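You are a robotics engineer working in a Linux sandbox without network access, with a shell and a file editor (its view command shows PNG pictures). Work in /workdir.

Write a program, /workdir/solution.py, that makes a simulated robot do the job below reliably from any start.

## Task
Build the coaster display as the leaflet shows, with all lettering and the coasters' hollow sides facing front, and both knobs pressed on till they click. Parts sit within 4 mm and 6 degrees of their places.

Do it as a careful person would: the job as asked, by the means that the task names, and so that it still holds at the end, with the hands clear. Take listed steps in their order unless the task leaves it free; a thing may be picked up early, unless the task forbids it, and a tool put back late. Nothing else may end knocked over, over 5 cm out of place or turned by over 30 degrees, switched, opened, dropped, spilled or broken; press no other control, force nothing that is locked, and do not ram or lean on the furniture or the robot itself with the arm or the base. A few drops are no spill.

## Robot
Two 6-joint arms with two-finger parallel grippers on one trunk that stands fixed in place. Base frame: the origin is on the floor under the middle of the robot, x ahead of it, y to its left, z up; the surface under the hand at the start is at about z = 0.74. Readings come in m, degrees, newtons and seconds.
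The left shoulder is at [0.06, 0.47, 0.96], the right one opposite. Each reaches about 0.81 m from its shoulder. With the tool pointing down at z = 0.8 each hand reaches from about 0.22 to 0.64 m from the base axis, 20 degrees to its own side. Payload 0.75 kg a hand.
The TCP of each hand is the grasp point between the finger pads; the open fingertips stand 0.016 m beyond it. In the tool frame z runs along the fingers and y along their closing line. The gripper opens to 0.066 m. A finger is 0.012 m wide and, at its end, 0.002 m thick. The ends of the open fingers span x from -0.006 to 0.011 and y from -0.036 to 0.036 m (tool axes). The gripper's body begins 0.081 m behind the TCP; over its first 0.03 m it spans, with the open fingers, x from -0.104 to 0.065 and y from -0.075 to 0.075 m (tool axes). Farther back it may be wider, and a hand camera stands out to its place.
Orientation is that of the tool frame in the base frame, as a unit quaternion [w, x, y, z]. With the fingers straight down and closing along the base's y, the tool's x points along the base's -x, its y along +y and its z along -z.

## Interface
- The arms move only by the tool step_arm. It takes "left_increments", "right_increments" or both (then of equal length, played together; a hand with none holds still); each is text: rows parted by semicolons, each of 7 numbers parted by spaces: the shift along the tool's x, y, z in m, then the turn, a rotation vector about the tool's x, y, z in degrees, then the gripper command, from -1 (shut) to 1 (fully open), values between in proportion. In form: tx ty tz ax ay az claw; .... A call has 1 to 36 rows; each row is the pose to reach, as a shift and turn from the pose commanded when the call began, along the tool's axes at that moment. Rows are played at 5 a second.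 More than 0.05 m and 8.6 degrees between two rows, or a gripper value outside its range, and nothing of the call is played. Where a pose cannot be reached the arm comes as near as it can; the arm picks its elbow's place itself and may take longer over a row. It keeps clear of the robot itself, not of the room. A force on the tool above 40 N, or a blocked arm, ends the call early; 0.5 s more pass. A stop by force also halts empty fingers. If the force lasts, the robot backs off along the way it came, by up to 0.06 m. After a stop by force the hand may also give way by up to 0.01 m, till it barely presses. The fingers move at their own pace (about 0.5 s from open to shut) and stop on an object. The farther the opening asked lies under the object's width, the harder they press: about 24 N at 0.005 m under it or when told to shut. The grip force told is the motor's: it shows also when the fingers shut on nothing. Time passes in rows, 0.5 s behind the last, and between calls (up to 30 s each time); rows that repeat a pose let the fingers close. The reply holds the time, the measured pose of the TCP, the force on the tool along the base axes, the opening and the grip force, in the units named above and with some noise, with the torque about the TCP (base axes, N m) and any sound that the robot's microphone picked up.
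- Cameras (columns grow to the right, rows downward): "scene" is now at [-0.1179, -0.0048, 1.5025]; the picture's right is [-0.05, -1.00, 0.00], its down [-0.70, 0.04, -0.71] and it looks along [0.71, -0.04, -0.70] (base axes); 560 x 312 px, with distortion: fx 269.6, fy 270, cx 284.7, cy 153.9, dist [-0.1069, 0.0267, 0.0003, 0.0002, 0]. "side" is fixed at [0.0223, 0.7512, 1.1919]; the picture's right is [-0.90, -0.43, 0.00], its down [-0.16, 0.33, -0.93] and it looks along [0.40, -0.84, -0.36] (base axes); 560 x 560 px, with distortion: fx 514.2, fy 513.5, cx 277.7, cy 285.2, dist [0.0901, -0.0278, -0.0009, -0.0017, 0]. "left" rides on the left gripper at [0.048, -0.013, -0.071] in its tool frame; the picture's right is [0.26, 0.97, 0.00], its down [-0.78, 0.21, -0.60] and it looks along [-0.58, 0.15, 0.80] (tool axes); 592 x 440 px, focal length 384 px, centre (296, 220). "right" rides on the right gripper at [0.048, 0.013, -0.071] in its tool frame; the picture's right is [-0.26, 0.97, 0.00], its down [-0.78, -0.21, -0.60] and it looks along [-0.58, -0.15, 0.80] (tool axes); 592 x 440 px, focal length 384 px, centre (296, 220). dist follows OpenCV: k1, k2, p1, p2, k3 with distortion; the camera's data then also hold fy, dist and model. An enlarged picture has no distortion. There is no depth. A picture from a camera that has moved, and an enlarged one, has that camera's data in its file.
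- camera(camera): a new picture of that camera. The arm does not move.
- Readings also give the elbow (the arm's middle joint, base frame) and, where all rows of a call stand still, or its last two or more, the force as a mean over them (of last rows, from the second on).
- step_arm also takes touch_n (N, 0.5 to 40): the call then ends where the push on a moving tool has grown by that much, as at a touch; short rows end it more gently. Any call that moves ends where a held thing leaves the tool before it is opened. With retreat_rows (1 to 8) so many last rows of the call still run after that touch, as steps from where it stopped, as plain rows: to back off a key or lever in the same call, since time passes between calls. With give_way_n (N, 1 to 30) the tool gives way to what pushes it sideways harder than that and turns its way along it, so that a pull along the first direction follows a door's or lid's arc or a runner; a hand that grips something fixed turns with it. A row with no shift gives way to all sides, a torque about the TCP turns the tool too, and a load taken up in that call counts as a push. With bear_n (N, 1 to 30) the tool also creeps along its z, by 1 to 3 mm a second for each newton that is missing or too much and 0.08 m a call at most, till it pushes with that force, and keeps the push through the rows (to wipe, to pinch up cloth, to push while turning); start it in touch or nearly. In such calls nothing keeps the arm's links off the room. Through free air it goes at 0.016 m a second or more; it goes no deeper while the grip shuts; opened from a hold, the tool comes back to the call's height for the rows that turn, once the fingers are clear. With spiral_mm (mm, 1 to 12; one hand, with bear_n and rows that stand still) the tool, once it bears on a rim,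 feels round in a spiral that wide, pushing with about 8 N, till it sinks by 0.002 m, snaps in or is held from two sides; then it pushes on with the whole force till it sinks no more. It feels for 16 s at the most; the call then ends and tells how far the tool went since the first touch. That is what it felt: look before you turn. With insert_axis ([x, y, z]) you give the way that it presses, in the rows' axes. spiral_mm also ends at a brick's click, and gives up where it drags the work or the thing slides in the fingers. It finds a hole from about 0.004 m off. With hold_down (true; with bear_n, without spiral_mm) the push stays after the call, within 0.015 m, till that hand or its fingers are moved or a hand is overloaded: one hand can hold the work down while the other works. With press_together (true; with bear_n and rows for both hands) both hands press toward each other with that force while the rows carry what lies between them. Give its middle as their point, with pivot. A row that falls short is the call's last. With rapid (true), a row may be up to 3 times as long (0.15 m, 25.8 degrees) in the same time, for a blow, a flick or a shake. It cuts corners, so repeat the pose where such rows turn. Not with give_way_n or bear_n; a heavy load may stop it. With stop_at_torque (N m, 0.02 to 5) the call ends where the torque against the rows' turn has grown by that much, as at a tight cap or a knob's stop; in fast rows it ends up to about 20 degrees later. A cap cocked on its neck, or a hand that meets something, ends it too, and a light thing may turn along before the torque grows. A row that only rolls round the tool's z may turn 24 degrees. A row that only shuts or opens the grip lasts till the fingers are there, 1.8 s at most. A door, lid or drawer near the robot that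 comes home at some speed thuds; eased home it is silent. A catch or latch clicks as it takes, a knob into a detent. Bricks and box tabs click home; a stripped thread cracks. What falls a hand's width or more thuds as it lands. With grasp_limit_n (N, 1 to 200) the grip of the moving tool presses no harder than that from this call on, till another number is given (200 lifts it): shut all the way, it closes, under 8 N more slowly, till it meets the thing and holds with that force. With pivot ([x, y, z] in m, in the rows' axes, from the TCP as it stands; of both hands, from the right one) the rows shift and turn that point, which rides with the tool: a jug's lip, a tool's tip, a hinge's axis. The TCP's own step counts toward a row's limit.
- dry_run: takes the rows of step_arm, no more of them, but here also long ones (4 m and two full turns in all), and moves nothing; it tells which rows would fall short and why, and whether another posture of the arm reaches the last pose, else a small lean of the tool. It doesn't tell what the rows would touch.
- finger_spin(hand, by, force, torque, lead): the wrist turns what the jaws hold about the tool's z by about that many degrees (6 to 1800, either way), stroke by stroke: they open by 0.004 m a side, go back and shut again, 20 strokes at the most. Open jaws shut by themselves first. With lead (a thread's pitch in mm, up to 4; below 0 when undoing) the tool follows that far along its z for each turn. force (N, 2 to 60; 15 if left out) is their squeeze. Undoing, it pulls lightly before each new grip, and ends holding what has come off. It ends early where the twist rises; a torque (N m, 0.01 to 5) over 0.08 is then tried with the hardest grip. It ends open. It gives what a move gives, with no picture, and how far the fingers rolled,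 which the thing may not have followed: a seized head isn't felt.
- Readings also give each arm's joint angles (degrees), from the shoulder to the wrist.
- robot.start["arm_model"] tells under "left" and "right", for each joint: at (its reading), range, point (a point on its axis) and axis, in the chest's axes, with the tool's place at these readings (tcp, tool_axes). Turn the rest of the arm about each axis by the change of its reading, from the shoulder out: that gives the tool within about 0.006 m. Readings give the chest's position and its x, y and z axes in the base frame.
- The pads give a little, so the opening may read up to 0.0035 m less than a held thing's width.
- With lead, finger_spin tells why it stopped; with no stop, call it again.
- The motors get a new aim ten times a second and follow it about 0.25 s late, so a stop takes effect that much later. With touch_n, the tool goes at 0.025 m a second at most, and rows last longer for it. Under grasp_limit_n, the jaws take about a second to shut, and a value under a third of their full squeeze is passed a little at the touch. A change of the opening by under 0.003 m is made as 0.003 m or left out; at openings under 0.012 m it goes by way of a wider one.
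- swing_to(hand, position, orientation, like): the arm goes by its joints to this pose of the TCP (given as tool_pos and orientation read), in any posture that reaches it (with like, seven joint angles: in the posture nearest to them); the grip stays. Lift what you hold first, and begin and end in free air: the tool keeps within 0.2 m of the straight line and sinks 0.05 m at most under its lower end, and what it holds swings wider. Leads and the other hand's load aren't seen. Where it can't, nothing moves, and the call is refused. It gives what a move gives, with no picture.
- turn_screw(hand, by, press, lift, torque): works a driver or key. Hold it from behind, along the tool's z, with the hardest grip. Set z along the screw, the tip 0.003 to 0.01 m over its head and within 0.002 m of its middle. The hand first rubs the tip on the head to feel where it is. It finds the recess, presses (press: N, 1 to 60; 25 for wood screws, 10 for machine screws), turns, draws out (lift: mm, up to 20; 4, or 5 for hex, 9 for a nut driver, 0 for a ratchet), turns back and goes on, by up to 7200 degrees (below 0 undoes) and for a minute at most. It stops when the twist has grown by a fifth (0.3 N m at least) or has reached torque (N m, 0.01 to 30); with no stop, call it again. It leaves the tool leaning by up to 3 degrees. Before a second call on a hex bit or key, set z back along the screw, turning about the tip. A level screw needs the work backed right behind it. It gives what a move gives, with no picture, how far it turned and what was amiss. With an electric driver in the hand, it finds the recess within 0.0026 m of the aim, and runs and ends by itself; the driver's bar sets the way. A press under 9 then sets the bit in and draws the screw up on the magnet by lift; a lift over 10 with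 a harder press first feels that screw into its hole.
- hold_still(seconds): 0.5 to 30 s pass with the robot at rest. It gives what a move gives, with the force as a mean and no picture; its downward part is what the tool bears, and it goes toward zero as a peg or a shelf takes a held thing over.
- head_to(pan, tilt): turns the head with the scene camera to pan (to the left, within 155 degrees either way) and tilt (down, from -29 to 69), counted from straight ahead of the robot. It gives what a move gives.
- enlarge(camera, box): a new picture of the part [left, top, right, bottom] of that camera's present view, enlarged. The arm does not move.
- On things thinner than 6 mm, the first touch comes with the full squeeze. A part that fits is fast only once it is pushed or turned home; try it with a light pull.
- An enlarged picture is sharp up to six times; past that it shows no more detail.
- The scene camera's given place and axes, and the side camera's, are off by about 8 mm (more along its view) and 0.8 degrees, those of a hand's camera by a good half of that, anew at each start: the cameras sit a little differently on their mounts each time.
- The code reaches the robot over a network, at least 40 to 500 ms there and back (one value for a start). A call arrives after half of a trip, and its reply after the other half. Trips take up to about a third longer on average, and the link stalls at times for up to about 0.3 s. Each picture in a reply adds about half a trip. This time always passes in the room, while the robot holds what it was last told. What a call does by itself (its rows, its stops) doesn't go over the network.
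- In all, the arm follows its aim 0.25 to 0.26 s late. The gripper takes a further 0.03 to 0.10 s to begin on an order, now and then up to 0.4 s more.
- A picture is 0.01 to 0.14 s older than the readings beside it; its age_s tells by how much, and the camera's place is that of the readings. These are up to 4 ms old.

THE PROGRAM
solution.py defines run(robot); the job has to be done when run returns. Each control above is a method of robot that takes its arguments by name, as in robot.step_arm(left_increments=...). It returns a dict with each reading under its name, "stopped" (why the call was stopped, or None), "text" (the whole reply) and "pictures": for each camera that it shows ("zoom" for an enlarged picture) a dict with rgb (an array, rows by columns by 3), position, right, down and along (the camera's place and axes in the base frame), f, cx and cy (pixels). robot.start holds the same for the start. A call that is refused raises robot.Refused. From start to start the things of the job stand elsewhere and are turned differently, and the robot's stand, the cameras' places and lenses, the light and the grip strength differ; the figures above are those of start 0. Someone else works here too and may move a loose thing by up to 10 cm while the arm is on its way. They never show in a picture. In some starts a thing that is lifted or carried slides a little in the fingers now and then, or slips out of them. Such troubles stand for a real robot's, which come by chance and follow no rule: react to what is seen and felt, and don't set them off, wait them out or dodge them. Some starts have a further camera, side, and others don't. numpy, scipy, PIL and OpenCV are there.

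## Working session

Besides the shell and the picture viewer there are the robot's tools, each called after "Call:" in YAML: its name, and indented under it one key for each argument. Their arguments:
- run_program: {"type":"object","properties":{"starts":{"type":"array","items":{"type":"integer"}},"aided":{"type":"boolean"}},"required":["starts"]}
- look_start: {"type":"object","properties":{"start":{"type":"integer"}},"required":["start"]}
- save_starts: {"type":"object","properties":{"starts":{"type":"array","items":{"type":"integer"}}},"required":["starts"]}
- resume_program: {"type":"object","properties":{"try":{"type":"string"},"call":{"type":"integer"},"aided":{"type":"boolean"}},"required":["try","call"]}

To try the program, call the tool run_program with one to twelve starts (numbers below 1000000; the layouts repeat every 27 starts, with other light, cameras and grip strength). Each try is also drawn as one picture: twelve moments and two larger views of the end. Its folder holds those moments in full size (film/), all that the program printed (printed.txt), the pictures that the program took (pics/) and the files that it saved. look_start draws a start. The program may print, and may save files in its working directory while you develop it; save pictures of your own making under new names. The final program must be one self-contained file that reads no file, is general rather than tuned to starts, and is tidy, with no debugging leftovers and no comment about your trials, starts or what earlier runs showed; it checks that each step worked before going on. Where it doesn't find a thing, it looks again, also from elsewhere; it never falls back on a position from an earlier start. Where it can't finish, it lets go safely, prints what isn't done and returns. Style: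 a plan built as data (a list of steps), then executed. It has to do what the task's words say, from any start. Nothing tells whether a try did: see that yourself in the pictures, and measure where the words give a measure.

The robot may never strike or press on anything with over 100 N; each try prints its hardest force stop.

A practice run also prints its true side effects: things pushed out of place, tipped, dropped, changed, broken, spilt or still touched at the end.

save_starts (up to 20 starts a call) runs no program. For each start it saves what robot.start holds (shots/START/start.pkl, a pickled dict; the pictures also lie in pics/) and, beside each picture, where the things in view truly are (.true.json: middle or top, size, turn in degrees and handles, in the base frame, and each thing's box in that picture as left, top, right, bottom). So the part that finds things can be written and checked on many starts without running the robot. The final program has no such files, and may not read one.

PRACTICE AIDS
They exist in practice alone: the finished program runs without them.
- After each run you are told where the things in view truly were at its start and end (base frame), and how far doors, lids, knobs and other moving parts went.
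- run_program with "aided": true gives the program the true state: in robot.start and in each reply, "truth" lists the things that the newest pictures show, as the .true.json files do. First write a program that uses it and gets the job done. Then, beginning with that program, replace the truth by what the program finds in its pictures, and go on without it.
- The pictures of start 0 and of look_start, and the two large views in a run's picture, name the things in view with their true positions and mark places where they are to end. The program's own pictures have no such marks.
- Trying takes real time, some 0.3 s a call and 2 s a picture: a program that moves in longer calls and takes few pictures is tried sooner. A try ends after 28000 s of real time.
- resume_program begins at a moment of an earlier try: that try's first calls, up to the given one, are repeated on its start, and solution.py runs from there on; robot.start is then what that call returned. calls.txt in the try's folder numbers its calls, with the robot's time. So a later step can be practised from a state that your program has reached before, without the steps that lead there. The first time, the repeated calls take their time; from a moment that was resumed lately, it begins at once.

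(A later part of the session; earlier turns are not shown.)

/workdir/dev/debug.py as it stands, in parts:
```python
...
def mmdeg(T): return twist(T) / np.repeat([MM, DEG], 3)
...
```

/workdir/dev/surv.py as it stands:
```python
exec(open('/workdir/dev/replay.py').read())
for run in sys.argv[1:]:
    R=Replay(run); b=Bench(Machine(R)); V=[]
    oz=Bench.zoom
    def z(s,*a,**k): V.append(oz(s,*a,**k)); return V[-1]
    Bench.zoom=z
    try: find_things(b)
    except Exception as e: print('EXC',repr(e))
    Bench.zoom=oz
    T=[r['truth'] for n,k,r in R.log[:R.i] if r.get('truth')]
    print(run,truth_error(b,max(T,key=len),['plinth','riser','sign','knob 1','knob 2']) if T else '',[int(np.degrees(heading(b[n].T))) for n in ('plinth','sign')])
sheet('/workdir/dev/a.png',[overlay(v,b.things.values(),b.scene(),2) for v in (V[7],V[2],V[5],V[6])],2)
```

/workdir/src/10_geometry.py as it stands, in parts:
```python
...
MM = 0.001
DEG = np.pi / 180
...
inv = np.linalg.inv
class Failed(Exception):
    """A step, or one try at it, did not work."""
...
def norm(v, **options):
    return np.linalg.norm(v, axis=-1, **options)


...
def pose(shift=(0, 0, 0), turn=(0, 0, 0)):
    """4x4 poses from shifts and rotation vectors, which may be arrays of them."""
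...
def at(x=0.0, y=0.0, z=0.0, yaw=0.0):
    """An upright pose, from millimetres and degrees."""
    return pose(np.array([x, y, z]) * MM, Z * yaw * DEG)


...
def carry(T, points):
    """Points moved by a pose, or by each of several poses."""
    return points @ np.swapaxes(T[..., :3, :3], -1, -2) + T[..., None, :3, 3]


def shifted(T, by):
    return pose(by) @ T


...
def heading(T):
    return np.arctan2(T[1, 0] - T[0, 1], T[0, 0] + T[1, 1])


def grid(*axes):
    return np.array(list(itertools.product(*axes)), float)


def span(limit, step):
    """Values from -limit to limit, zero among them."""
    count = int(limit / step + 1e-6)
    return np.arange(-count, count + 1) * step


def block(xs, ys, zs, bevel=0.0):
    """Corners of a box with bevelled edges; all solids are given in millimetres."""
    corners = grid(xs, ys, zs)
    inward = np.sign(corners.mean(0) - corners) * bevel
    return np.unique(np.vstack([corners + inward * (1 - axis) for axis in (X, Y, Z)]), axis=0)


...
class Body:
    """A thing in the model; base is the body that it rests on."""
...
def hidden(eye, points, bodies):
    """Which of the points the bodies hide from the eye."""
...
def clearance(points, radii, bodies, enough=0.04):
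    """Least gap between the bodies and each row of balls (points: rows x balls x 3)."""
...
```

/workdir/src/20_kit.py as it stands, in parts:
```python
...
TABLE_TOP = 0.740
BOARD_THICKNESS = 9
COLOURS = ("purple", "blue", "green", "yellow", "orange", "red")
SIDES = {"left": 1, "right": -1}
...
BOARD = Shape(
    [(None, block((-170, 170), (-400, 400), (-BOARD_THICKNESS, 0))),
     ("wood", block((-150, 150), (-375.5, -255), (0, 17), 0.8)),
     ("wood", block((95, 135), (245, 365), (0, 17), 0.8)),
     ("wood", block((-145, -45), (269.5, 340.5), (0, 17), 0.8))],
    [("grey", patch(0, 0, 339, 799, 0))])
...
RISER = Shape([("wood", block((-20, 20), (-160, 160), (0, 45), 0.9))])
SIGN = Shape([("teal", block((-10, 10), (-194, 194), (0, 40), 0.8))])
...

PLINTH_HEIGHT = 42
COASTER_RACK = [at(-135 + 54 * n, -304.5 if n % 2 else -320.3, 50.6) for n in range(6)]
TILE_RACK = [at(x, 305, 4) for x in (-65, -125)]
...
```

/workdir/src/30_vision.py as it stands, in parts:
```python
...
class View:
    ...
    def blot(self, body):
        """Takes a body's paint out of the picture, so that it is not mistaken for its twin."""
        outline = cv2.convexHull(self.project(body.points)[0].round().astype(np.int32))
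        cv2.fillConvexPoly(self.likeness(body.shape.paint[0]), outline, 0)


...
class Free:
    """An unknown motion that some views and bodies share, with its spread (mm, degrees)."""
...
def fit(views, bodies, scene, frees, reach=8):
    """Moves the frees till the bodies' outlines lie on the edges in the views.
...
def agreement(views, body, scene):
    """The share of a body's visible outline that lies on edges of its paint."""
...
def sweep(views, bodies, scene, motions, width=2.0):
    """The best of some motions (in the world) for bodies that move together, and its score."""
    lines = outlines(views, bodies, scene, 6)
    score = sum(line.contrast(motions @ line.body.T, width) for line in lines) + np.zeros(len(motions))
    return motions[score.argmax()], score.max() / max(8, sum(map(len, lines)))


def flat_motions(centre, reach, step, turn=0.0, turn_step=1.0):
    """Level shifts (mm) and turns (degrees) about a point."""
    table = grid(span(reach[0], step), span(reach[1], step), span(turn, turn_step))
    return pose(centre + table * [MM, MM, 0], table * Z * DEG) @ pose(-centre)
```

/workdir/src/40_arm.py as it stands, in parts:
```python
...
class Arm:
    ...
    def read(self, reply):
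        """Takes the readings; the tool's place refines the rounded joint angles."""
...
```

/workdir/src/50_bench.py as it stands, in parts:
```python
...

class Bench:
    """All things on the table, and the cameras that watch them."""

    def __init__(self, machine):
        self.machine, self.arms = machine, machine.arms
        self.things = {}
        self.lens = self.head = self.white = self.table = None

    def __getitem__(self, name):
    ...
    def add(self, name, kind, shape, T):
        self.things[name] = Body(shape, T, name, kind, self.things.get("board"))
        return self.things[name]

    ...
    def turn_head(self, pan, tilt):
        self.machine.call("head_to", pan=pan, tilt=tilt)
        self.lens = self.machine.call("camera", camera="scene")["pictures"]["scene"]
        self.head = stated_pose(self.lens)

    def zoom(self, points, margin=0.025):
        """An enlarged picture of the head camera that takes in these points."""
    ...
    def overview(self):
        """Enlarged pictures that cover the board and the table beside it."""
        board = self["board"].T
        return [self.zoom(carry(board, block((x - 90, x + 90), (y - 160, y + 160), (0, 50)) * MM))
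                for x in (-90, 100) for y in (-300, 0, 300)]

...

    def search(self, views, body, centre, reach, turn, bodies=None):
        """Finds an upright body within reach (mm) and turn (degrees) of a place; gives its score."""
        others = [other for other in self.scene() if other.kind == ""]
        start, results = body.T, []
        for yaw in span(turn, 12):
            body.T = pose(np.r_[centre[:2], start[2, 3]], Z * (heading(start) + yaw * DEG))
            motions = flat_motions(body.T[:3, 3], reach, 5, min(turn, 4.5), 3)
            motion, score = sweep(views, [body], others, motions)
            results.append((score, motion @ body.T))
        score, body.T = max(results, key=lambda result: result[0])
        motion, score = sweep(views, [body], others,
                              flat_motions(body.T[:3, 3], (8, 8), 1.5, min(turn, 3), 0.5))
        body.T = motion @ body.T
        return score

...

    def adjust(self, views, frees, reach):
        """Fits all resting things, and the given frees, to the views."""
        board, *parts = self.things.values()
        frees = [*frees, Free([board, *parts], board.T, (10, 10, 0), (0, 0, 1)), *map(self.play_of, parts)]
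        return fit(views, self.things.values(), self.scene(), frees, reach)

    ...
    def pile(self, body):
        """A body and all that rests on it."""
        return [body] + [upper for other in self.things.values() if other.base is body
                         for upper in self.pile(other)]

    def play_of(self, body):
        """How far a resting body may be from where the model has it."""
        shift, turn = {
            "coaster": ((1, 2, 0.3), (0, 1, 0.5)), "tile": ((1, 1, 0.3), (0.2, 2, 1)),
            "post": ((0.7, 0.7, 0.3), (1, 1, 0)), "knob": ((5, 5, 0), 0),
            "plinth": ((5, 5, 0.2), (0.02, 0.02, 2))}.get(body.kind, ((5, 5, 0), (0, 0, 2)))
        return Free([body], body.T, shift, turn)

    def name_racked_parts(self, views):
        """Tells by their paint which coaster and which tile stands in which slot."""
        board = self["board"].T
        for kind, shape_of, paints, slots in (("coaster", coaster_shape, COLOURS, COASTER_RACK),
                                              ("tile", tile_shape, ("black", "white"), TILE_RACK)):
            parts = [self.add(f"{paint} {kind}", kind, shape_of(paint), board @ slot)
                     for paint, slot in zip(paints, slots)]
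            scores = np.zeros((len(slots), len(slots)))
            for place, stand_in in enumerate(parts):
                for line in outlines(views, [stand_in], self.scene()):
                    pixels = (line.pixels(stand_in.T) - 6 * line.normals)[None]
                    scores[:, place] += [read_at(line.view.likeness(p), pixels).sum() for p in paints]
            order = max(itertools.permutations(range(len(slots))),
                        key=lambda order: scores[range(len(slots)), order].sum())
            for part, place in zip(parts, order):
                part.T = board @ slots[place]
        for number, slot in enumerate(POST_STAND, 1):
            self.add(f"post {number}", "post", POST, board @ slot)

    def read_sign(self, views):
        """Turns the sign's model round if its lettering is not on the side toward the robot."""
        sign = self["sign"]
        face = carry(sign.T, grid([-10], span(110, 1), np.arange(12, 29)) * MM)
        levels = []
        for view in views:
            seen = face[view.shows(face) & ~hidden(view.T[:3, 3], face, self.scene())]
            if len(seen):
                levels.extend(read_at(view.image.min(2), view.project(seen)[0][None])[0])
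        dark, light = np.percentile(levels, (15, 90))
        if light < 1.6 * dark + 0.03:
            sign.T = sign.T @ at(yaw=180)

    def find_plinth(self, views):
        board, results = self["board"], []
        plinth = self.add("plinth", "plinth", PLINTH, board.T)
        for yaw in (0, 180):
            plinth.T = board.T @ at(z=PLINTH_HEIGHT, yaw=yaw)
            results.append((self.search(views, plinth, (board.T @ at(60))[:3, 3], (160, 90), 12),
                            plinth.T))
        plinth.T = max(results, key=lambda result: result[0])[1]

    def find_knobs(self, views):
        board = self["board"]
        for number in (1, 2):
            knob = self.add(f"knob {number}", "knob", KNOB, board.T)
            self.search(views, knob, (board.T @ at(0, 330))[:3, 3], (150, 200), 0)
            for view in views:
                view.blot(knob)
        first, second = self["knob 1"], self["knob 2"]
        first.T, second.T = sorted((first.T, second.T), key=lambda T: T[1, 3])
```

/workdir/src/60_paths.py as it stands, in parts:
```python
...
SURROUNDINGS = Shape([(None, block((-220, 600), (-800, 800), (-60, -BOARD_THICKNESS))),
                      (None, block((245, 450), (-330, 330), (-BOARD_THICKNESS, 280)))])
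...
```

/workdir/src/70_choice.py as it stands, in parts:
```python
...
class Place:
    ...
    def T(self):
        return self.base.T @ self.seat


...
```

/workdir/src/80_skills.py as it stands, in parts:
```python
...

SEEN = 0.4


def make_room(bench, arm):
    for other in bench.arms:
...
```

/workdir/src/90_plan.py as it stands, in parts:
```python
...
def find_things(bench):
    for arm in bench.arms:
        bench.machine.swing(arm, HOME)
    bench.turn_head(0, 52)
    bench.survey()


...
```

```bash
cd /workdir; cat runs/021_start8/log.txt | cut -c1-130 | head -120; cat runs/021_start8/printed.txt | tail
```

```text
riser left 2.22 69
   follow riser 1.00 0.55 [0. 0. 0. 0. 0. 0.]
   look 0 riser 0.96 part [ 0.05  0.34  0.   -0.    0.    0.02] arm [-0.42 -0.67 -0.42]
   follow riser 0.98 0.54 [ 0.  0.  0.  0.  0. -0.]
  grip 0.0396 [-0.72  0.34  1.89 -0.21 -0.21 -0.02]
   look 1 riser 0.93 part [-5.44  4.47 20.18  0.48  1.64  0.12] arm [-0.34 -0.48 -0.01]
   look 2 riser 1.00 part [ 93.92 385.64   2.55   1.35  -1.46 -89.79] arm [ 1.15 -0.95  0.28]
   look 3 riser 0.97 part [  1.51  -2.49 -21.79  -0.15  -0.8   -0.58] arm [ 0.48 -0.29 -0.78]
   entry [-0.52 -3.1   2.35 -0.66  0.12  0.07] [-0.3  0.5 -2.3]
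   0 [-0.62 -3.13 -0.08 -0.71  0.13  0.08] [-2.9  0.3  2.1]
   -3 [-0.72 -2.92 -0.17 -0.72  0.13  0.09] [-5.3  0.2  7.7]
   look 4 riser 0.91 part [ -1.89  -2.23 -10.47  -0.12   0.87   0.  ] arm [-0.09 -0.45 -0.24]
   seen [-0.45 -2.34 -0.36 -0.1   0.41 -0.05] [-5.3  0.2  7.7]
   look 5 riser 0.93 part [ 0.03 -2.55 -0.   -0.    0.   -0.09] arm [ 0.11 -0.86 -0.41]
  left 0.9283099 [ 0.03 -2.55 -0.   -0.    0.   -0.09]
sign right 0.21 107
   follow sign 0.96 0.96 [ 0.  0.  0.  0. -0. -0.]
   look 6 sign 0.97 part [ 0.31  0.01  0.    0.   -0.   -0.  ] arm [-1.18  0.77  0.45]
   follow sign 0.97 0.97 [ 0. -0.  0.  0. -0.  0.]
  grip 0.0196 [-1.09  0.28  1.6  -0.07 -0.01 -0.07]
   look 7 sign 0.95 part [-4.23 -3.5  59.46 -1.    1.78  0.05] arm [-0.53  0.7   1.02]
   look 8 sign 0.93 part [ 135.92 -439.69  -37.64   -0.49   -3.49   90.17] arm [-1.12 -0.45 -0.43]
   look 9 sign 0.92 part [ -1.56   3.93 -23.16   0.91   0.97  -0.17] arm [-0.96  0.47  0.06]
   entry [-0.37 -0.68  3.22 -0.1   0.05  0.12] [ 0.8 -0.7  0.1]
   0 [-0.36 -0.6   0.72 -0.11  0.05  0.12] [-0.1 -0.9  0.4]
   -3 [-0.16 -0.72 -0.36 -0.15  0.05  0.14] [-2.2  0.3  5.6]
   look 10 sign 0.93 part [ -0.19  -1.28 -10.19  -0.14   0.11   0.02] arm [-0.8   0.44  0.09]
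   seen [ 0.22  0.02 -0.19 -0.    0.16  0.1 ] [-2.2  0.3  5.6]
   look 11 sign 1.00 part [ 0.3   0.52 -0.    0.    0.    0.09] arm [-0.62  0.21  0.17]
  left 1.0 [ 0.3   0.52 -0.    0.    0.    0.09]
left [1.5, 1.5]
right [1.2, 1.5]
   follow plinth 0.84 0.84 [ 0.    0.    0.   -0.   -0.01  0.  ]
   look 12 plinth 0.90 part [-0.33  0.08 -0.12 -0.   -0.   -0.06] arm [ 0.64 -0.16 -0.85]
   follow plinth 0.83 0.83 [-0.   -0.    0.    0.   -0.01 -0.  ]
   follow plinth 0.88 0.88 [-0.   -0.    0.    0.   -0.01 -0.  ]
   look 13 plinth 0.92 part [-0.11  0.06  0.05  0.    0.    0.01] arm [-0.59  0.62 -0.3 ]
   follow plinth 0.90 0.90 [ 0.   -0.    0.   -0.   -0.01  0.  ]
[0.0476, 0.0076]
   look 14 plinth 0.97 part [ 0.16  0.27  0.04  0.   -0.    0.1 ] arm [-0.24 -0.29 -0.83]
   look 15 plinth 0.96 part [ 0.    0.02  0.03  0.   -0.   -0.03] arm [-0.59  0.3  -0.24]
  slid [0.9673698544502258, 0.9623412489891052] [ 7.53 -1.98 -0.22  0.    0.    2.  ]
riser left 0.05 209
   follow riser 1.00 1.00 [ 1.53 -1.47 -0.    0.   -0.   -0.  ]
   look 16 riser 0.95 part [-0.05 -0.12 -0.   -0.    0.    0.01] arm [-0.47 -0.71 -0.15]
   follow riser 0.98 0.98 [ 1.53 -1.47 -0.    0.   -0.   -0.  ]
  grip 0.0396 [ 0.17  0.55  0.2  -0.14  0.07 -0.07]
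   look 17 riser 0.96 part [-0.52 -4.8  22.87 -0.72  0.82 -0.05] arm [ 0.14 -0.49 -0.4 ]
   look 18 riser 0.96 part [434.87 -51.45  76.77   0.84  -1.31  92.45] arm [-0.42 -0.27 -1.07]
   look 19 riser 0.97 part [ -4.2   -2.2  -19.54  -0.51  -0.17  -0.4 ] arm [-0.5  -0.39 -1.65]
   entry [-2.63  2.51 17.72  0.4   0.42  0.23] [-4.6  5.3 -2.8]
   20 [-3.27  1.96 15.51  0.32  0.61 -0.03] [-5.1  5.3 -3.8]
   17 [-2.72  1.36 13.33  0.23  0.53 -0.06] [-3.1  3.2 -2.7]
   14 [-1.9   0.55 11.72  0.07  0.45 -0.03] [-2.7  2.4 -2.1]
   11 [-0.69 -0.36 11.17 -0.18  0.15 -0.13] [-0.3  1.3 -0.3]
   8 [-0.26 -0.53 10.64 -0.23  0.14  0.11] [-2.1  3.7  4.1]
   5 [-0.29 -0.99 10.64 -0.38  0.17  0.19] [-1.9  4.8  8. ]
   wiggle [ 0.08 -0.83 10.45 -0.43  0.17  0.09] [-5.2  6.7  5.1]
   wiggle [ 0.09 -0.9  10.45 -0.57  0.16  0.1 ] [-4.9  5.4  5.4]
   wiggle [-0.66  0.61  1.57  0.05  0.25  0.09] [-1.3  2.6 -3. ]
   2 [-0.09 -0.46  1.48 -0.14  0.08  0.12] [-0.6  0.8 -1.9]
   -1 [ 0.04 -0.28  0.19 -0.15  0.17  0.21] [-2.5  4.3  2.7]
   -4 [ 0.15 -0.45  0.08 -0.25  0.2   0.2 ] [-3.2  3.2  6.6]
   look 20 riser 0.94 part [ -0.93  -1.19 -24.44   0.15   0.93   0.15] arm [ 0.21 -0.35  0.68]
   seen [ 0.09 -0.52 -0.15  0.13  0.17  0.16] [-3.2  3.2  6.6]
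   look 21 riser 0.94 part [-0.24 -0.46  0.01  0.   -0.    0.08] arm [-0.14 -0.66 -0.68]
  left 0.94254947 [-0.13 -0.58  0.    0.    0.    0.06]
post 1 left 1.42 257
   look 22 post 1 0.87 part [-0.07 -0.23 -0.    0.   -0.1   0.03] arm [ 0.49 -0.67 -0.16]
  grip 0.0124 [-0.47  0.92  0.46  0.05 -0.13 -0.06]
   look 23 post 1 0.90 part [-0.53  0.91 36.22  0.35 -0.06  0.07] arm [ 0.19 -0.4   0.31]
   look 24 post 1 0.87 part [-159.75 -444.37   38.98   -0.57    0.    -37.48] arm [-0.4  -0.41 -0.34]
   look 25 post 1 0.83 part [ -2.47  -2.05 -21.35   0.12   0.14  -0.97] arm [ 0.38 -0.84 -0.39]
   entry [-1.22  1.95 21.74  0.25  0.32  0.11] [-0.9  2.2  1. ]
   22 [ 0.11  0.82 20.42 -0.06 -0.08  0.23] [-0.8  2.6  1.6]
   19 [-0.25  0.53 19.18  0.09  0.11 -0.12] [-1.3  1.8  0.4]
   16 [ 0.3   0.05 16.08 -0.03 -0.04 -0.02] [0.  1.3 1. ]
   13 [ 1.17 -0.   14.37 -0.18 -0.27  0.13] [-0.6  1.1  0.9]
   10 [-0.42  0.28 10.04 -0.09  0.21  0.14] [-1.   3.8  2.2]
   3 [ 0.07  0.01  4.01 -0.25 -0.01  0.09] [-1.8  4.3  1.4]
   0 [ 0.79 -0.76  1.7  -0.31 -0.18 -0.16] [ 0.5 -0.2  1.2]
   -3 [ 0.98 -0.48  0.13 -0.11 -0.28  0.02] [-2.   5.9  5.5]
   -6 [ 2.66 -0.9   0.1  -0.28 -0.61  0.08] [-1.4  2.9  4.2]
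   -9 [ 3.17 -0.87  0.1  -0.29 -0.67  0.16] [-2.4  6.2  7.2]
   look 26 post 1 0.83 part [ -0.25   0.71 -32.39   0.24   0.92   0.38] arm [-0.22 -0.42 -0.06]
   seen [-0.99 -0.38 -0.25  0.11  1.05  0.  ] [-2.4  6.2  7.2]
   look 27 post 1 0.91 part [-0.05 -0.35 -0.02 -0.15  0.15  0.05] arm [ 0.03 -0.76 -0.26]
  left 0.90634394 [-0.04 -0.41 -0.01 -0.15  0.15 -0.  ]
post 2 left 0.03 302
   look 28 post 2 0.76 part [ 0.5   0.16 -0.03  0.04 -0.16 -0.05] arm [ 0.16 -1.17 -1.83]
  grip 0.0144 [ 0.03  1.02  0.26 -0.16  0.18  0.03]
   look 29 post 2 0.79 part [-3.74  0.74 31.5   0.68 -0.2  -0.55] arm [-0.18 -0.66 -0.17]
   look 30 post 2 0.88 part [-167.58 -157.08   39.02   -0.37   -0.56  -46.98] arm [-1.28 -0.42 -0.76]
   look 31 post 2 0.90 part [ -1.37  -3.16 -18.4   -0.3    0.36  -0.47] arm [-0.1  -0.44 -0.15]
   entry [ 0.26 -1.24 21.44  0.04 -0.07 -0.02] [ 0.9 -0.5  0.3]
   19 [ 1.22 -0.84 20.83  0.08 -0.25 -0.11] [0.2 1.3 3. ]
   16 [ 0.03 -1.28 16.24 -0.19  0.09  0.07] [ 0.6 -1.   1.2]
   13 [ 0.3  -1.11 14.83 -0.18  0.03  0.06] [ 0.7 -1.2  2.6]
   10 [ 0.28 -0.62 11.46 -0.11  0.06 -0.02] [0.8 0.4 2. ]
   3 [ 0.85 -0.86  4.24 -0.15  0.03 -0.02] [ 0.8 -0.3  1.3]
   0 [ 0.96 -0.7   1.05 -0.1  -0.07  0.07] [0.2 0.6 1.7]
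   -3 [ 2.28 -0.51  0.71 -0.08 -0.35  0.05] [1.9 0.3 7. ]
   look 32 post 2 0.92 part [  0.2    2.62 -31.62   0.7    0.39   0.02] arm [-0.06 -0.59  0.28]
   seen [ 0.55  1.12  0.55  0.84  0.5  -0.02] [1.9 0.3 7. ]
   look 33 post 2 0.90 part [ 0.24  0.26  0.04  0.24 -0.12 -0.1 ] arm [ 0.26 -0.21 -1.15]
  left 0.90351033 [ 0.11  0.1   0.08  0.24 -0.12  0.  ]
white tile left 0.05 344
   look 34 white tile 0.92 part [ 0.05  0.37 -0.22 -0.01  0.26 -0.78] arm [-0.48 -0.   -0.28]
  grip 0.0048 [ 0.62  0.34  0.6  -0.06  0.14 -0.07]
   look 35 white tile 0.83 part [-2.49  2.14 28.29  1.23 -0.4   0.17] arm [ 0.48 -0.14 -1.3 ]
   look 36 white tile 0.87 part [  -9.41 -357.27   46.13   -2.08   -0.57    0.89] arm [-0.15  0.18 -0.76]
   look 37 white tile 0.83 part [ -2.55   6.27 -22.89   2.02   0.59   0.72] arm [ 0.23 -0.48 -0.46]
   entry [ 1.24 -0.15 13.36 -0.07 -0.32 -0.12] [-0.5  1.   2. ]
   9 [ 0.49  0.06  9.77  0.07 -0.24 -0.13] [ 0.7 -0.7  2.5]
   6 [ 0.14 -0.51  9.35 -0.02 -0.21 -0.12] [-1.1  1.4  3.4]
   3 [ 0.15 -0.72  9.45 -0.05 -0.22 -0.13] [-5.1  8.1  8.3]
   wiggle [-0.51  0.63  1.4   0.22  0.09 -0.01] [-0.3  1.4 -0.4]
   0 [-0.4   0.3   0.89  0.18  0.06  0.  ] [-0.4  2.   0.3]
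   -3 [-0.3  -0.04 -0.6   0.1   0.03 -0.21] [-1.5  3.7  4.1]
   -6 [-0.16 -0.42 -0.64  0.03 -0.01 -0.2 ] [-2.4  5.1  6.5]
knob 2 left 0.80 825
```

```bash
cd /workdir; grep -n "follow" runs/02[01]*/log.txt | awk '{ if (($5+0<0.6 && $4 !~ /^[12]$/ && $4+0<0.6) ) print}' | grep -v "knob" | cut -c1-140 | head -20; grep -n "TROUBLE\|back:" runs/02[01]*/log.txt | cut -c1-150
```

```text
runs/021_start26/log.txt:89:   follow sign 0.59 0.59 [0.05 1.5  0.   0.   0.   0.  ]
runs/021_start26/log.txt:96:   follow sign 0.59 0.57 [-1.58 -2.45 -0.   -0.   -0.   -0.5 ]
runs/021_start26/log.txt:103:   follow sign 0.59 0.56 [-1.58 -2.45 -0.   -0.   -0.   -0.5 ]
runs/020_start0/log.txt:287:TROUBLE the fingers did not close on the knob 1 750
runs/020_start0/log.txt:343:back: the knob 1 slipped out of the fingers
runs/020_start0/log.txt:344:TROUBLE the knob 1 slipped out of the fingers 877
runs/020_start0/log.txt:349:TROUBLE the knob 1 is not where it was 895
runs/020_start1/log.txt:321:back: the knob 1 slipped out of the fingers
runs/020_start1/log.txt:322:TROUBLE the knob 1 slipped out of the fingers 839
runs/020_start1/log.txt:327:TROUBLE the knob 1 is not where it was 857
runs/020_start1/log.txt:332:TROUBLE the knob 1 is not where it was 875
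runs/020_start3/log.txt:36:TROUBLE the move was stopped: stopped in row 6 (left hand): the force on the tool passed its limit at 45 N (the readings ar
runs/020_start3/log.txt:352:back: the knob 1 slipped out of the fingers
runs/020_start3/log.txt:353:TROUBLE the knob 1 slipped out of the fingers 916
runs/020_start3/log.txt:358:TROUBLE the knob 1 is not where it was 934
runs/020_start3/log.txt:363:TROUBLE the knob 1 is not where it was 952
runs/021_start21/log.txt:3:TROUBLE the riser is not where it was 72
runs/021_start21/log.txt:91:TROUBLE the move was stopped: stopped in row 26 (left hand): the force on the tool passed its limit at 51 N (the readings 
runs/021_start21/log.txt:97:TROUBLE the move was stopped: stopped in row 26 (left hand): the force on the tool passed its limit at 48 N (the readings 
runs/021_start21/log.txt:103:TROUBLE the move was stopped: stopped in row 26 (left hand): the force on the tool passed its limit at 53 N (the readings
runs/021_start26/log.txt:87:back: the move was stopped: stopped in row 15 (left hand): the arm was blocked (hand on something outside); the commanded 
runs/021_start26/log.txt:88:TROUBLE the move was stopped: stopped in row 5 (left hand): the force on the tool passed its limit at 40 N (the readings a
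runs/021_start26/log.txt:95:TROUBLE the post 1 is not where it was 323
runs/021_start26/log.txt:102:TROUBLE the post 1 is not where it was 343
runs/021_start7/log.txt:358:TROUBLE the knob 2 is not where it was 897
runs/021_start7/log.txt:364:TROUBLE the knob 2 is not where it was 916
runs/021_start7/log.txt:372:TROUBLE the left hand did not close on the knob 2 945
```

```bash
cd /workdir; grep -n "follow plinth 0.19" runs/0*/log.txt; sed -n 28,45p runs/020_start3/log.txt | cut -c1-220; grep -n -B6 -A3 "TROUBLE the riser" runs/021_start21/log.txt | cut -c1-200
```

```text
runs/020_start3/log.txt:39:   follow plinth 0.19 0.90 [ 35.42  20.8    0.     0.     0.   -33.5 ]
  left 0.98888063 [ 0.78  1.48 -0.   -0.    0.   -0.25]
left [1.0, 1.5]
right [1.4, 1.5]
   follow plinth 0.92 0.91 [ 0.  0.  0.  0. -0.  0.]
   look 12 plinth 0.97 part [-0.66  0.16  0.01  0.   -0.   -0.07] arm [-0.77  0.25 -1.9 ]
   follow plinth 0.95 0.95 [ 0. -0.  0.  0. -0.  0.]
   look 13 plinth 0.92 part [ 0.31 -0.65 -0.03  0.   -0.   -0.07] arm [0.96 1.21 0.63]
[0.0, 0.0078]
TROUBLE the move was stopped: stopped in row 6 (left hand): the force on the tool passed its limit at 45 N (the readings are from after the stop); the commanded pose is now the measured one 185
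   follow riser 1.00 1.00 [1.53 1.47 0.   0.   0.   0.  ]
   follow sign 0.92 0.92 [ 0.  0.  0. -0. -0.  0.]
   follow plinth 0.19 0.90 [ 35.42  20.8    0.     0.     0.   -33.5 ]
   follow knob 1 0.80 0.77 [-1.5   0.04 -0.   -0.   -0.    0.  ]
   follow knob 2 0.83 0.81 [-3.04 -1.43 -0.   -0.   -0.   -0.  ]
left [0.9, 1.5]
right [0.2, 1.5]
   follow plinth 0.96 0.95 [ 0.  0.  0. -0. -0.  0.]
   look 14 plinth 0.99 part [-0.42 -0.05  0.01 -0.   -0.    0.11] arm [-0.64  0.17 -1.11]
1-riser right 0.08 69
2-   follow riser 0.06 1.00 [68.32 19.5  -0.   -0.    0.    1.5 ]
3:TROUBLE the riser is not where it was 72
4-   follow riser 1.00 0.99 [ 3.48 -0.38  0.    0.   -0.    0.5 ]
5-   follow sign 0.98 0.98 [ 0.  0.  0.  0. -0. -0.]
6-   follow plinth 0.64 0.64 [-1.5  -0.01 -0.   -0.01 -0.02  0.  ]
```

```bash
cd /workdir; python - <<'E'
import re
p='src/50_bench.py'; s=open(p).read()
a=s.index('    def search(self'); b=s.index('    def adjust(self')
s=s[:a]+'''    def search(self, views, body, centres, reach, turn):
        """Finds an upright body within reach (mm) and turn (degrees) of some places; gives its score."""
        hands = [other for other in self.scene() if not other.kind]
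        start, results = body.T, []
        for centre, yaw in itertools.product(centres, span(turn, 10)):
            body.T = pose(np.r_[centre[:2], start[2, 3]], Z * (heading(start) + yaw * DEG))
            for steps in ((reach, 5, min(turn, 4), 2), ((8, 8), 1.5, min(turn, 3), 0.5)):
                motion, score = sweep(views, [body], hands, flat_motions(body.T[:3, 3], *steps))
                body.T = motion @ body.T
            results.append((score, body.T))
        score, body.T = max(results, key=lambda result: result[0])
        return score

    def stand(self, body, view):
        """Sets a body on what is under it, and keeps it on a view's line of sight."""
        board, ray = self["board"], body.middle - view.T[:3, 3]
        if body.kind == "plinth":
            bases = [(board, PLINTH_HEIGHT)]
        else:
            bases = [(body.base, 0), (board, 0), (self.table, -BOARD_THICKNESS)]
        for body.base, height in bases:
            body.T = shifted(body.T, ray * (body.base.T[2, 3] + height * MM - body.T[2, 3]) / ray[2])
            if clearance((body.T[:3, 3] - Z * 3 * MM)[None, None], np.zeros(1), [body.base])[0] < 0:
                return

    def on_board(self, xs, ys):
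        return carry(self["board"].T, grid(xs, ys, [0]) * MM)

    def survey(self):
        """Finds the board and all parts, and calibrates the head camera on them."""
        top = TABLE_TOP / MM + BOARD_THICKNESS
        self.things = {}
        board = self.add("board", "board", BOARD, at(450, 0, top))
        wide = [self.zoom(block((200, 720), (-560, 560), (top, top + 60)) * MM)]
        if self.search(wide, board, [board.middle], (140, 160), 14) < 0.2:
            return False
        fit(wide, [board], self.scene(), [Free([board], board.T, (20, 20, 0), (0, 0, 2)),
                                          Free(wide, self.head, 8, 0.8)], 6)
        self.head, self.table = wide[0].T, Body(SURROUNDINGS, board.T)
        views = self.overview()
        self.name_racked_parts(views)
        wide = [self.zoom(board.points, 0.05)]
        for name, shape in (("riser", RISER), ("sign", SIGN)):
            self.search(wide, self.add(name, name, shape, board.T), [board.middle], (200, 130), 24)
        self.find_plinth(wide)
        self.find_knobs(wide)
        for reach in (10, 5):
            for body in filter(self.is_loose, self.things.values()):
                self.stand(body, wide[0]) if body.kind != "plinth" else None
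            self.adjust(views, [Free(views, self.head, 8, 0.8)], reach)
            self.head, self.table.T = views[0].T, board.T
        print('  survey', {n: round(float(agreement(views, b, self.scene())), 2) for n, b in self.things.items()})
        return (all(agreement(views, body, self.scene()) > SEEN for body in self.things.values()
                    if body.kind != "knob") and self.read_sign(views))

    def is_loose(self, body):
        """Whether a thing merely stands on something, where anyone may move it."""
        if body.kind == "knob":
            return body.base is not None and body.base.kind != "post"
        return body.kind in ("plinth", "riser", "sign") and body.base in (self["board"], self.table)

    def follow(self, body, views=None, centres=None):
        """Looks for a loose thing around its place in the model; tells whether it has been moved."""
        before, riders = body.T, self.pile(body)[1:]
        views = views or [self.zoom(body.points, 0.12)]
        scene = self.scene()
        for twin in self.things.values():
            if twin.kind == body.kind == "knob" and twin is not body:
                views[0].blot(twin)
        staying = sweep(views, [body], scene, flat_motions(body.middle, (4, 4), 1))[1]
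        moved = self.search(views, body, [before[:3, 3]] if centres is None else centres,
                            (115, 115), 34 * (body.kind != "knob"))
        print('   follow', body.name, '%.2f %.2f' % (staying, moved), mmdeg(inv(before) @ body.T))
        shift = norm(body.points - carry(before, body.shape.points)).max()
        if moved < max(0.3, staying) or shift < 7 * MM:
            body.T = before
            return False
        if body.kind != "board":
            self.stand(body, views[0])
        fit(views, [body], scene, [self.play_of(body)])
        for rider in riders:
            rider.T = body.T @ inv(before) @ rider.T
        return True

    def review(self):
        """Brings the whole model up to date, with the hands out of the way."""
        for body in self.things.values():
            if body.kind == "board" or self.is_loose(body):
                self.follow(body)
        views = self.overview()
        self.adjust(views, [], 8)
        return views

'''+s[b:]
s=s.replace('''            for body in filter(self.is_loose, self.things.values()):
                self.stand(body, wide[0]) if body.kind != "plinth" else None
''','''            for name in ("riser", "sign", "knob 1", "knob 2"):
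                self.stand(self[name], wide[0])
''')
a=s.index('    def play_of(self'); b=s.index('    def name_racked_parts')
s=s[:a]+'''    def overhang(self):
        """By how much the plinth's farther feet stand beyond the edge of the board."""
        return (inv(self["board"].T) @ self["plinth"].T)[0, 3] + (FEET - BOARD_DEPTH / 2) * MM

    def play_of(self, body):
        """How far a resting body may be from where the model has it."""
        if body.kind == "plinth":
            nearer_feet = body.T @ at(-FEET * np.sign(body.T[0, 0]), 0, -PLINTH_HEIGHT)
            tilt = 4 if self.overhang() > -12 * MM else 0.02
            return Free([body], nearer_feet, (5, 5, 0.2), (0.02, tilt, 2))
        shift, turn = {
            "coaster": ((1, 2, 0.3), (0, 1, 0.5)), "tile": ((1, 1, 0.3), (0.2, 2, 1)),
            "post": ((0.7, 0.7, 0.3), (1, 1, 0)), "knob": ((5, 5, 0), 0),
        }.get(body.kind, ((5, 5, 0), (0, 0, 2)))
        return Free([body], body.T, shift, turn)

'''+s[b:]
s=s.replace('''        dark, light = np.percentile(levels, (15, 90))
        if light < 1.6 * dark + 0.03:
            sign.T = sign.T @ at(yaw=180)
''','''        if len(levels) < 500:
            return False
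        dark, light = np.percentile(levels, (15, 90))
        print('  sign', dark, light, len(levels))
        if light < 1.6 * dark + 0.03:
            sign.T = sign.T @ at(yaw=180)
        return True
''').replace('''"""Turns the sign's model round if its lettering is not on the side toward the robot."""''','''"""Turns the sign's model round if its near face has no lettering; false if that is hidden."""''')
s=s.replace('''            results.append((self.search(views, plinth, (board.T @ at(60))[:3, 3], (160, 90), 12),
                            plinth.T))''','''            score = self.search(views, plinth, self.on_board([60], [0]), (160, 110), 24)
            results.append((score, plinth.T))''')
s=s.replace('''self.search(views, knob, (board.T @ at(0, 330))[:3, 3], (150, 200), 0)''','''self.search(views, knob, self.on_board([0], [330]), (150, 200), 0)''')
s=s.replace('class Bench:','SEEN = 0.4\n\n\nclass Bench:')
open(p,'w').write(s)
p='src/80_skills.py'; s=open(p).read()
s=s.replace('SEEN = 0.4\n\n\n','')
open(p,'w').write(s)
p='src/20_kit.py'; s=open(p).read()
s=s.replace('BOARD_THICKNESS = 9\n','BOARD_THICKNESS, BOARD_DEPTH = 9, 340\n').replace('PLINTH_HEIGHT = 42\n','PLINTH_HEIGHT, FEET = 42, 42        # its feet bear that far before and behind its middle\n')
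open(p,'w').write(s)
p='src/90_plan.py'; s=open(p).read()
s=s.replace('''    bench.turn_head(0, 52)
    bench.survey()
''','''    for pan, tilt in ((0, 52), (14, 48), (-14, 48), (0, 60)):
        bench.turn_head(pan, tilt)
        if bench.survey():
            return
    raise Failed("the kit is not in sight")
''')
open(p,'w').write(s)
E
sed -i 's/^sheet(.*$/sheet("\/workdir\/dev\/a.png",[overlay(v,b.things.values(),b.scene(),2) for v in (V[7],V[2],V[5],V[6])],2)/' dev/surv.py
sed -i "s/\[int(np.degrees(heading(b\[n\].T))) for n in ('plinth','sign')\])/[int(np.degrees(heading(b[n].T))) for n in ('plinth','sign')], 'tilt %.1f'%np.degrees(np.arccos(b['plinth'].T[2,2])), [b[n].base.name for n in ('knob 1','knob 2')])/" dev/surv.py
time python dev/surv.py 021_start14 021_start7 021_start26 021_start4 021_start8 020_start0 020_start1 020_start3 021_start21
```

```text
  survey {'board': 0.86, 'purple coaster': 0.99, 'blue coaster': 0.98, 'green coaster': 0.97, 'yellow coaster': 1.0, 'orange coaster': 0.82, 'red coaster': 0.8, 'black tile': 0.97, 'white tile': 0.97, 'post 1': 0.91, 'post 2': 0.91, 'riser': 1.0, 'sign': 0.97, 'plinth': 0.84, 'knob 1': 0.78, 'knob 2': 0.88}
  sign 0.17356053069233895 0.9677930295467376 3912
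021_start14 riser(1 1 0) sign(1 1 0) plinth(2 0 5) knob1(0 -1 1) knob2(1 -1 1) [172, -4] tilt 0.0 ['board', 'board']
  survey {'board': 0.82, 'purple coaster': 0.99, 'blue coaster': 0.98, 'green coaster': 0.98, 'yellow coaster': 0.99, 'orange coaster': 0.82, 'red coaster': 0.83, 'black tile': 1.0, 'white tile': 0.95, 'post 1': 0.9, 'post 2': 0.9, 'riser': 1.0, 'sign': 1.0, 'plinth': 0.94, 'knob 1': 0.8, 'knob 2': 0.89}
  sign 0.142893498390913 0.8554716467857361 4020
021_start7 riser(0 -0 0) sign(1 -1 0) plinth(1 1 5) knob1(-1 -0 1) knob2(-3 -1 1) [0, 0] tilt 0.0 ['board', '']
  survey {'board': 0.84, 'purple coaster': 0.99, 'blue coaster': 0.98, 'green coaster': 0.94, 'yellow coaster': 1.0, 'orange coaster': 0.85, 'red coaster': 0.76, 'black tile': 0.99, 'white tile': 0.97, 'post 1': 0.89, 'post 2': 0.89, 'riser': 0.97, 'sign': 0.99, 'plinth': 0.87, 'knob 1': 0.91, 'knob 2': 0.97}
  sign 0.17094408273696898 0.9567083835601807 4029
021_start26 riser(0 1 1) sign(1 1 0) plinth(1 1 5) knob1(2 0 1) knob2(2 -0 1) [178, 1] tilt 0.0 ['board', 'board']
  survey {'board': 0.83, 'purple coaster': 0.97, 'blue coaster': 0.98, 'green coaster': 0.99, 'yellow coaster': 0.99, 'orange coaster': 0.84, 'red coaster': 0.74, 'black tile': 0.98, 'white tile': 0.97, 'post 1': 0.9, 'post 2': 0.92, 'riser': 1.0, 'sign': 1.0, 'plinth': 0.87, 'knob 1': 0.99, 'knob 2': 0.98}
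  sign 0.17426035702228546 1.0473909854888916 4053
021_start4 riser(1 0 0) sign(1 0 0) plinth(1 1 5) knob1(-3 0 1) knob2(-4 0 1) [1, 1] tilt 0.0 ['board', 'board']
  survey {'board': 0.82, 'purple coaster': 0.97, 'blue coaster': 0.98, 'green coaster': 0.99, 'yellow coaster': 1.0, 'orange coaster': 0.85, 'red coaster': 0.8, 'black tile': 0.99, 'white tile': 0.94, 'post 1': 0.91, 'post 2': 0.9, 'riser': 1.0, 'sign': 1.0, 'plinth': 0.89, 'knob 1': 0.98, 'knob 2': 0.92}
  sign 0.2064751386642456 0.9646867454051972 3980
021_start8 riser(1 -0 1) sign(1 -0 0) plinth(1 1 5) knob1(-3 -0 1) knob2(-4 -1 1) [-1, -1] tilt 0.0 ['board', 'board']
  survey {'board': 0.85, 'purple coaster': 0.99, 'blue coaster': 0.96, 'green coaster': 0.99, 'yellow coaster': 1.0, 'orange coaster': 0.85, 'red coaster': 0.81, 'black tile': 0.99, 'white tile': 0.97, 'post 1': 0.89, 'post 2': 0.88, 'riser': 0.97, 'sign': 1.0, 'plinth': 0.84, 'knob 1': 0.95, 'knob 2': 0.86}
  sign 0.1773270457983017 0.9761183023452759 4125
020_start0 riser(1 1 1) sign(1 0 0) plinth(1 1 5) knob1(-0 -0 1) knob2(-1 -1 1) [-1, -1] tilt 0.0 ['board', 'board']
  survey {'board': 0.84, 'purple coaster': 0.98, 'blue coaster': 0.98, 'green coaster': 0.97, 'yellow coaster': 1.0, 'orange coaster': 0.83, 'red coaster': 0.8, 'black tile': 0.98, 'white tile': 0.92, 'post 1': 0.9, 'post 2': 0.91, 'riser': 1.0, 'sign': 1.0, 'plinth': 0.98, 'knob 1': 0.87, 'knob 2': 0.86}
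  sign 0.17005677446722983 0.952222627401352 4014
020_start1 riser(1 1 1) sign(1 1 0) plinth(1 -0 5) knob1(-0 -1 1) knob2(1 -1 1) [0, 0] tilt 0.0 ['board', 'board']
  survey {'board': 0.87, 'purple coaster': 0.98, 'blue coaster': 0.97, 'green coaster': 0.97, 'yellow coaster': 1.0, 'orange coaster': 0.86, 'red coaster': 0.77, 'black tile': 0.97, 'white tile': 0.95, 'post 1': 0.89, 'post 2': 0.9, 'riser': 0.99, 'sign': 1.0, 'plinth': 0.92, 'knob 1': 0.89, 'knob 2': 0.72}
  sign 0.19304259419441222 0.9639518976211547 4088
020_start3 riser(1 1 1) sign(1 1 0) plinth(1 1 5) knob1(-1 -0 1) knob2(1 1 1) [1, 1] tilt 0.0 ['board', 'board']
  survey {'board': 0.85, 'purple coaster': 0.99, 'blue coaster': 0.96, 'green coaster': 0.95, 'yellow coaster': 1.0, 'orange coaster': 0.86, 'red coaster': 0.84, 'black tile': 0.98, 'white tile': 0.97, 'post 1': 0.9, 'post 2': 0.92, 'riser': 1.0, 'sign': 0.99, 'plinth': 0.95, 'knob 1': 0.8, 'knob 2': 0.85}
  sign 0.18254194259643555 0.985672676563263 4120
021_start21 riser(0 0 0) sign(1 0 0) plinth(0 0 4) knob1(-1 -0 1) knob2(-1 -0 1) [0, 0] tilt 5.3 ['board', 'board']
real	0m55.470s
user	1m2.201s
sys	0m2.634s
```

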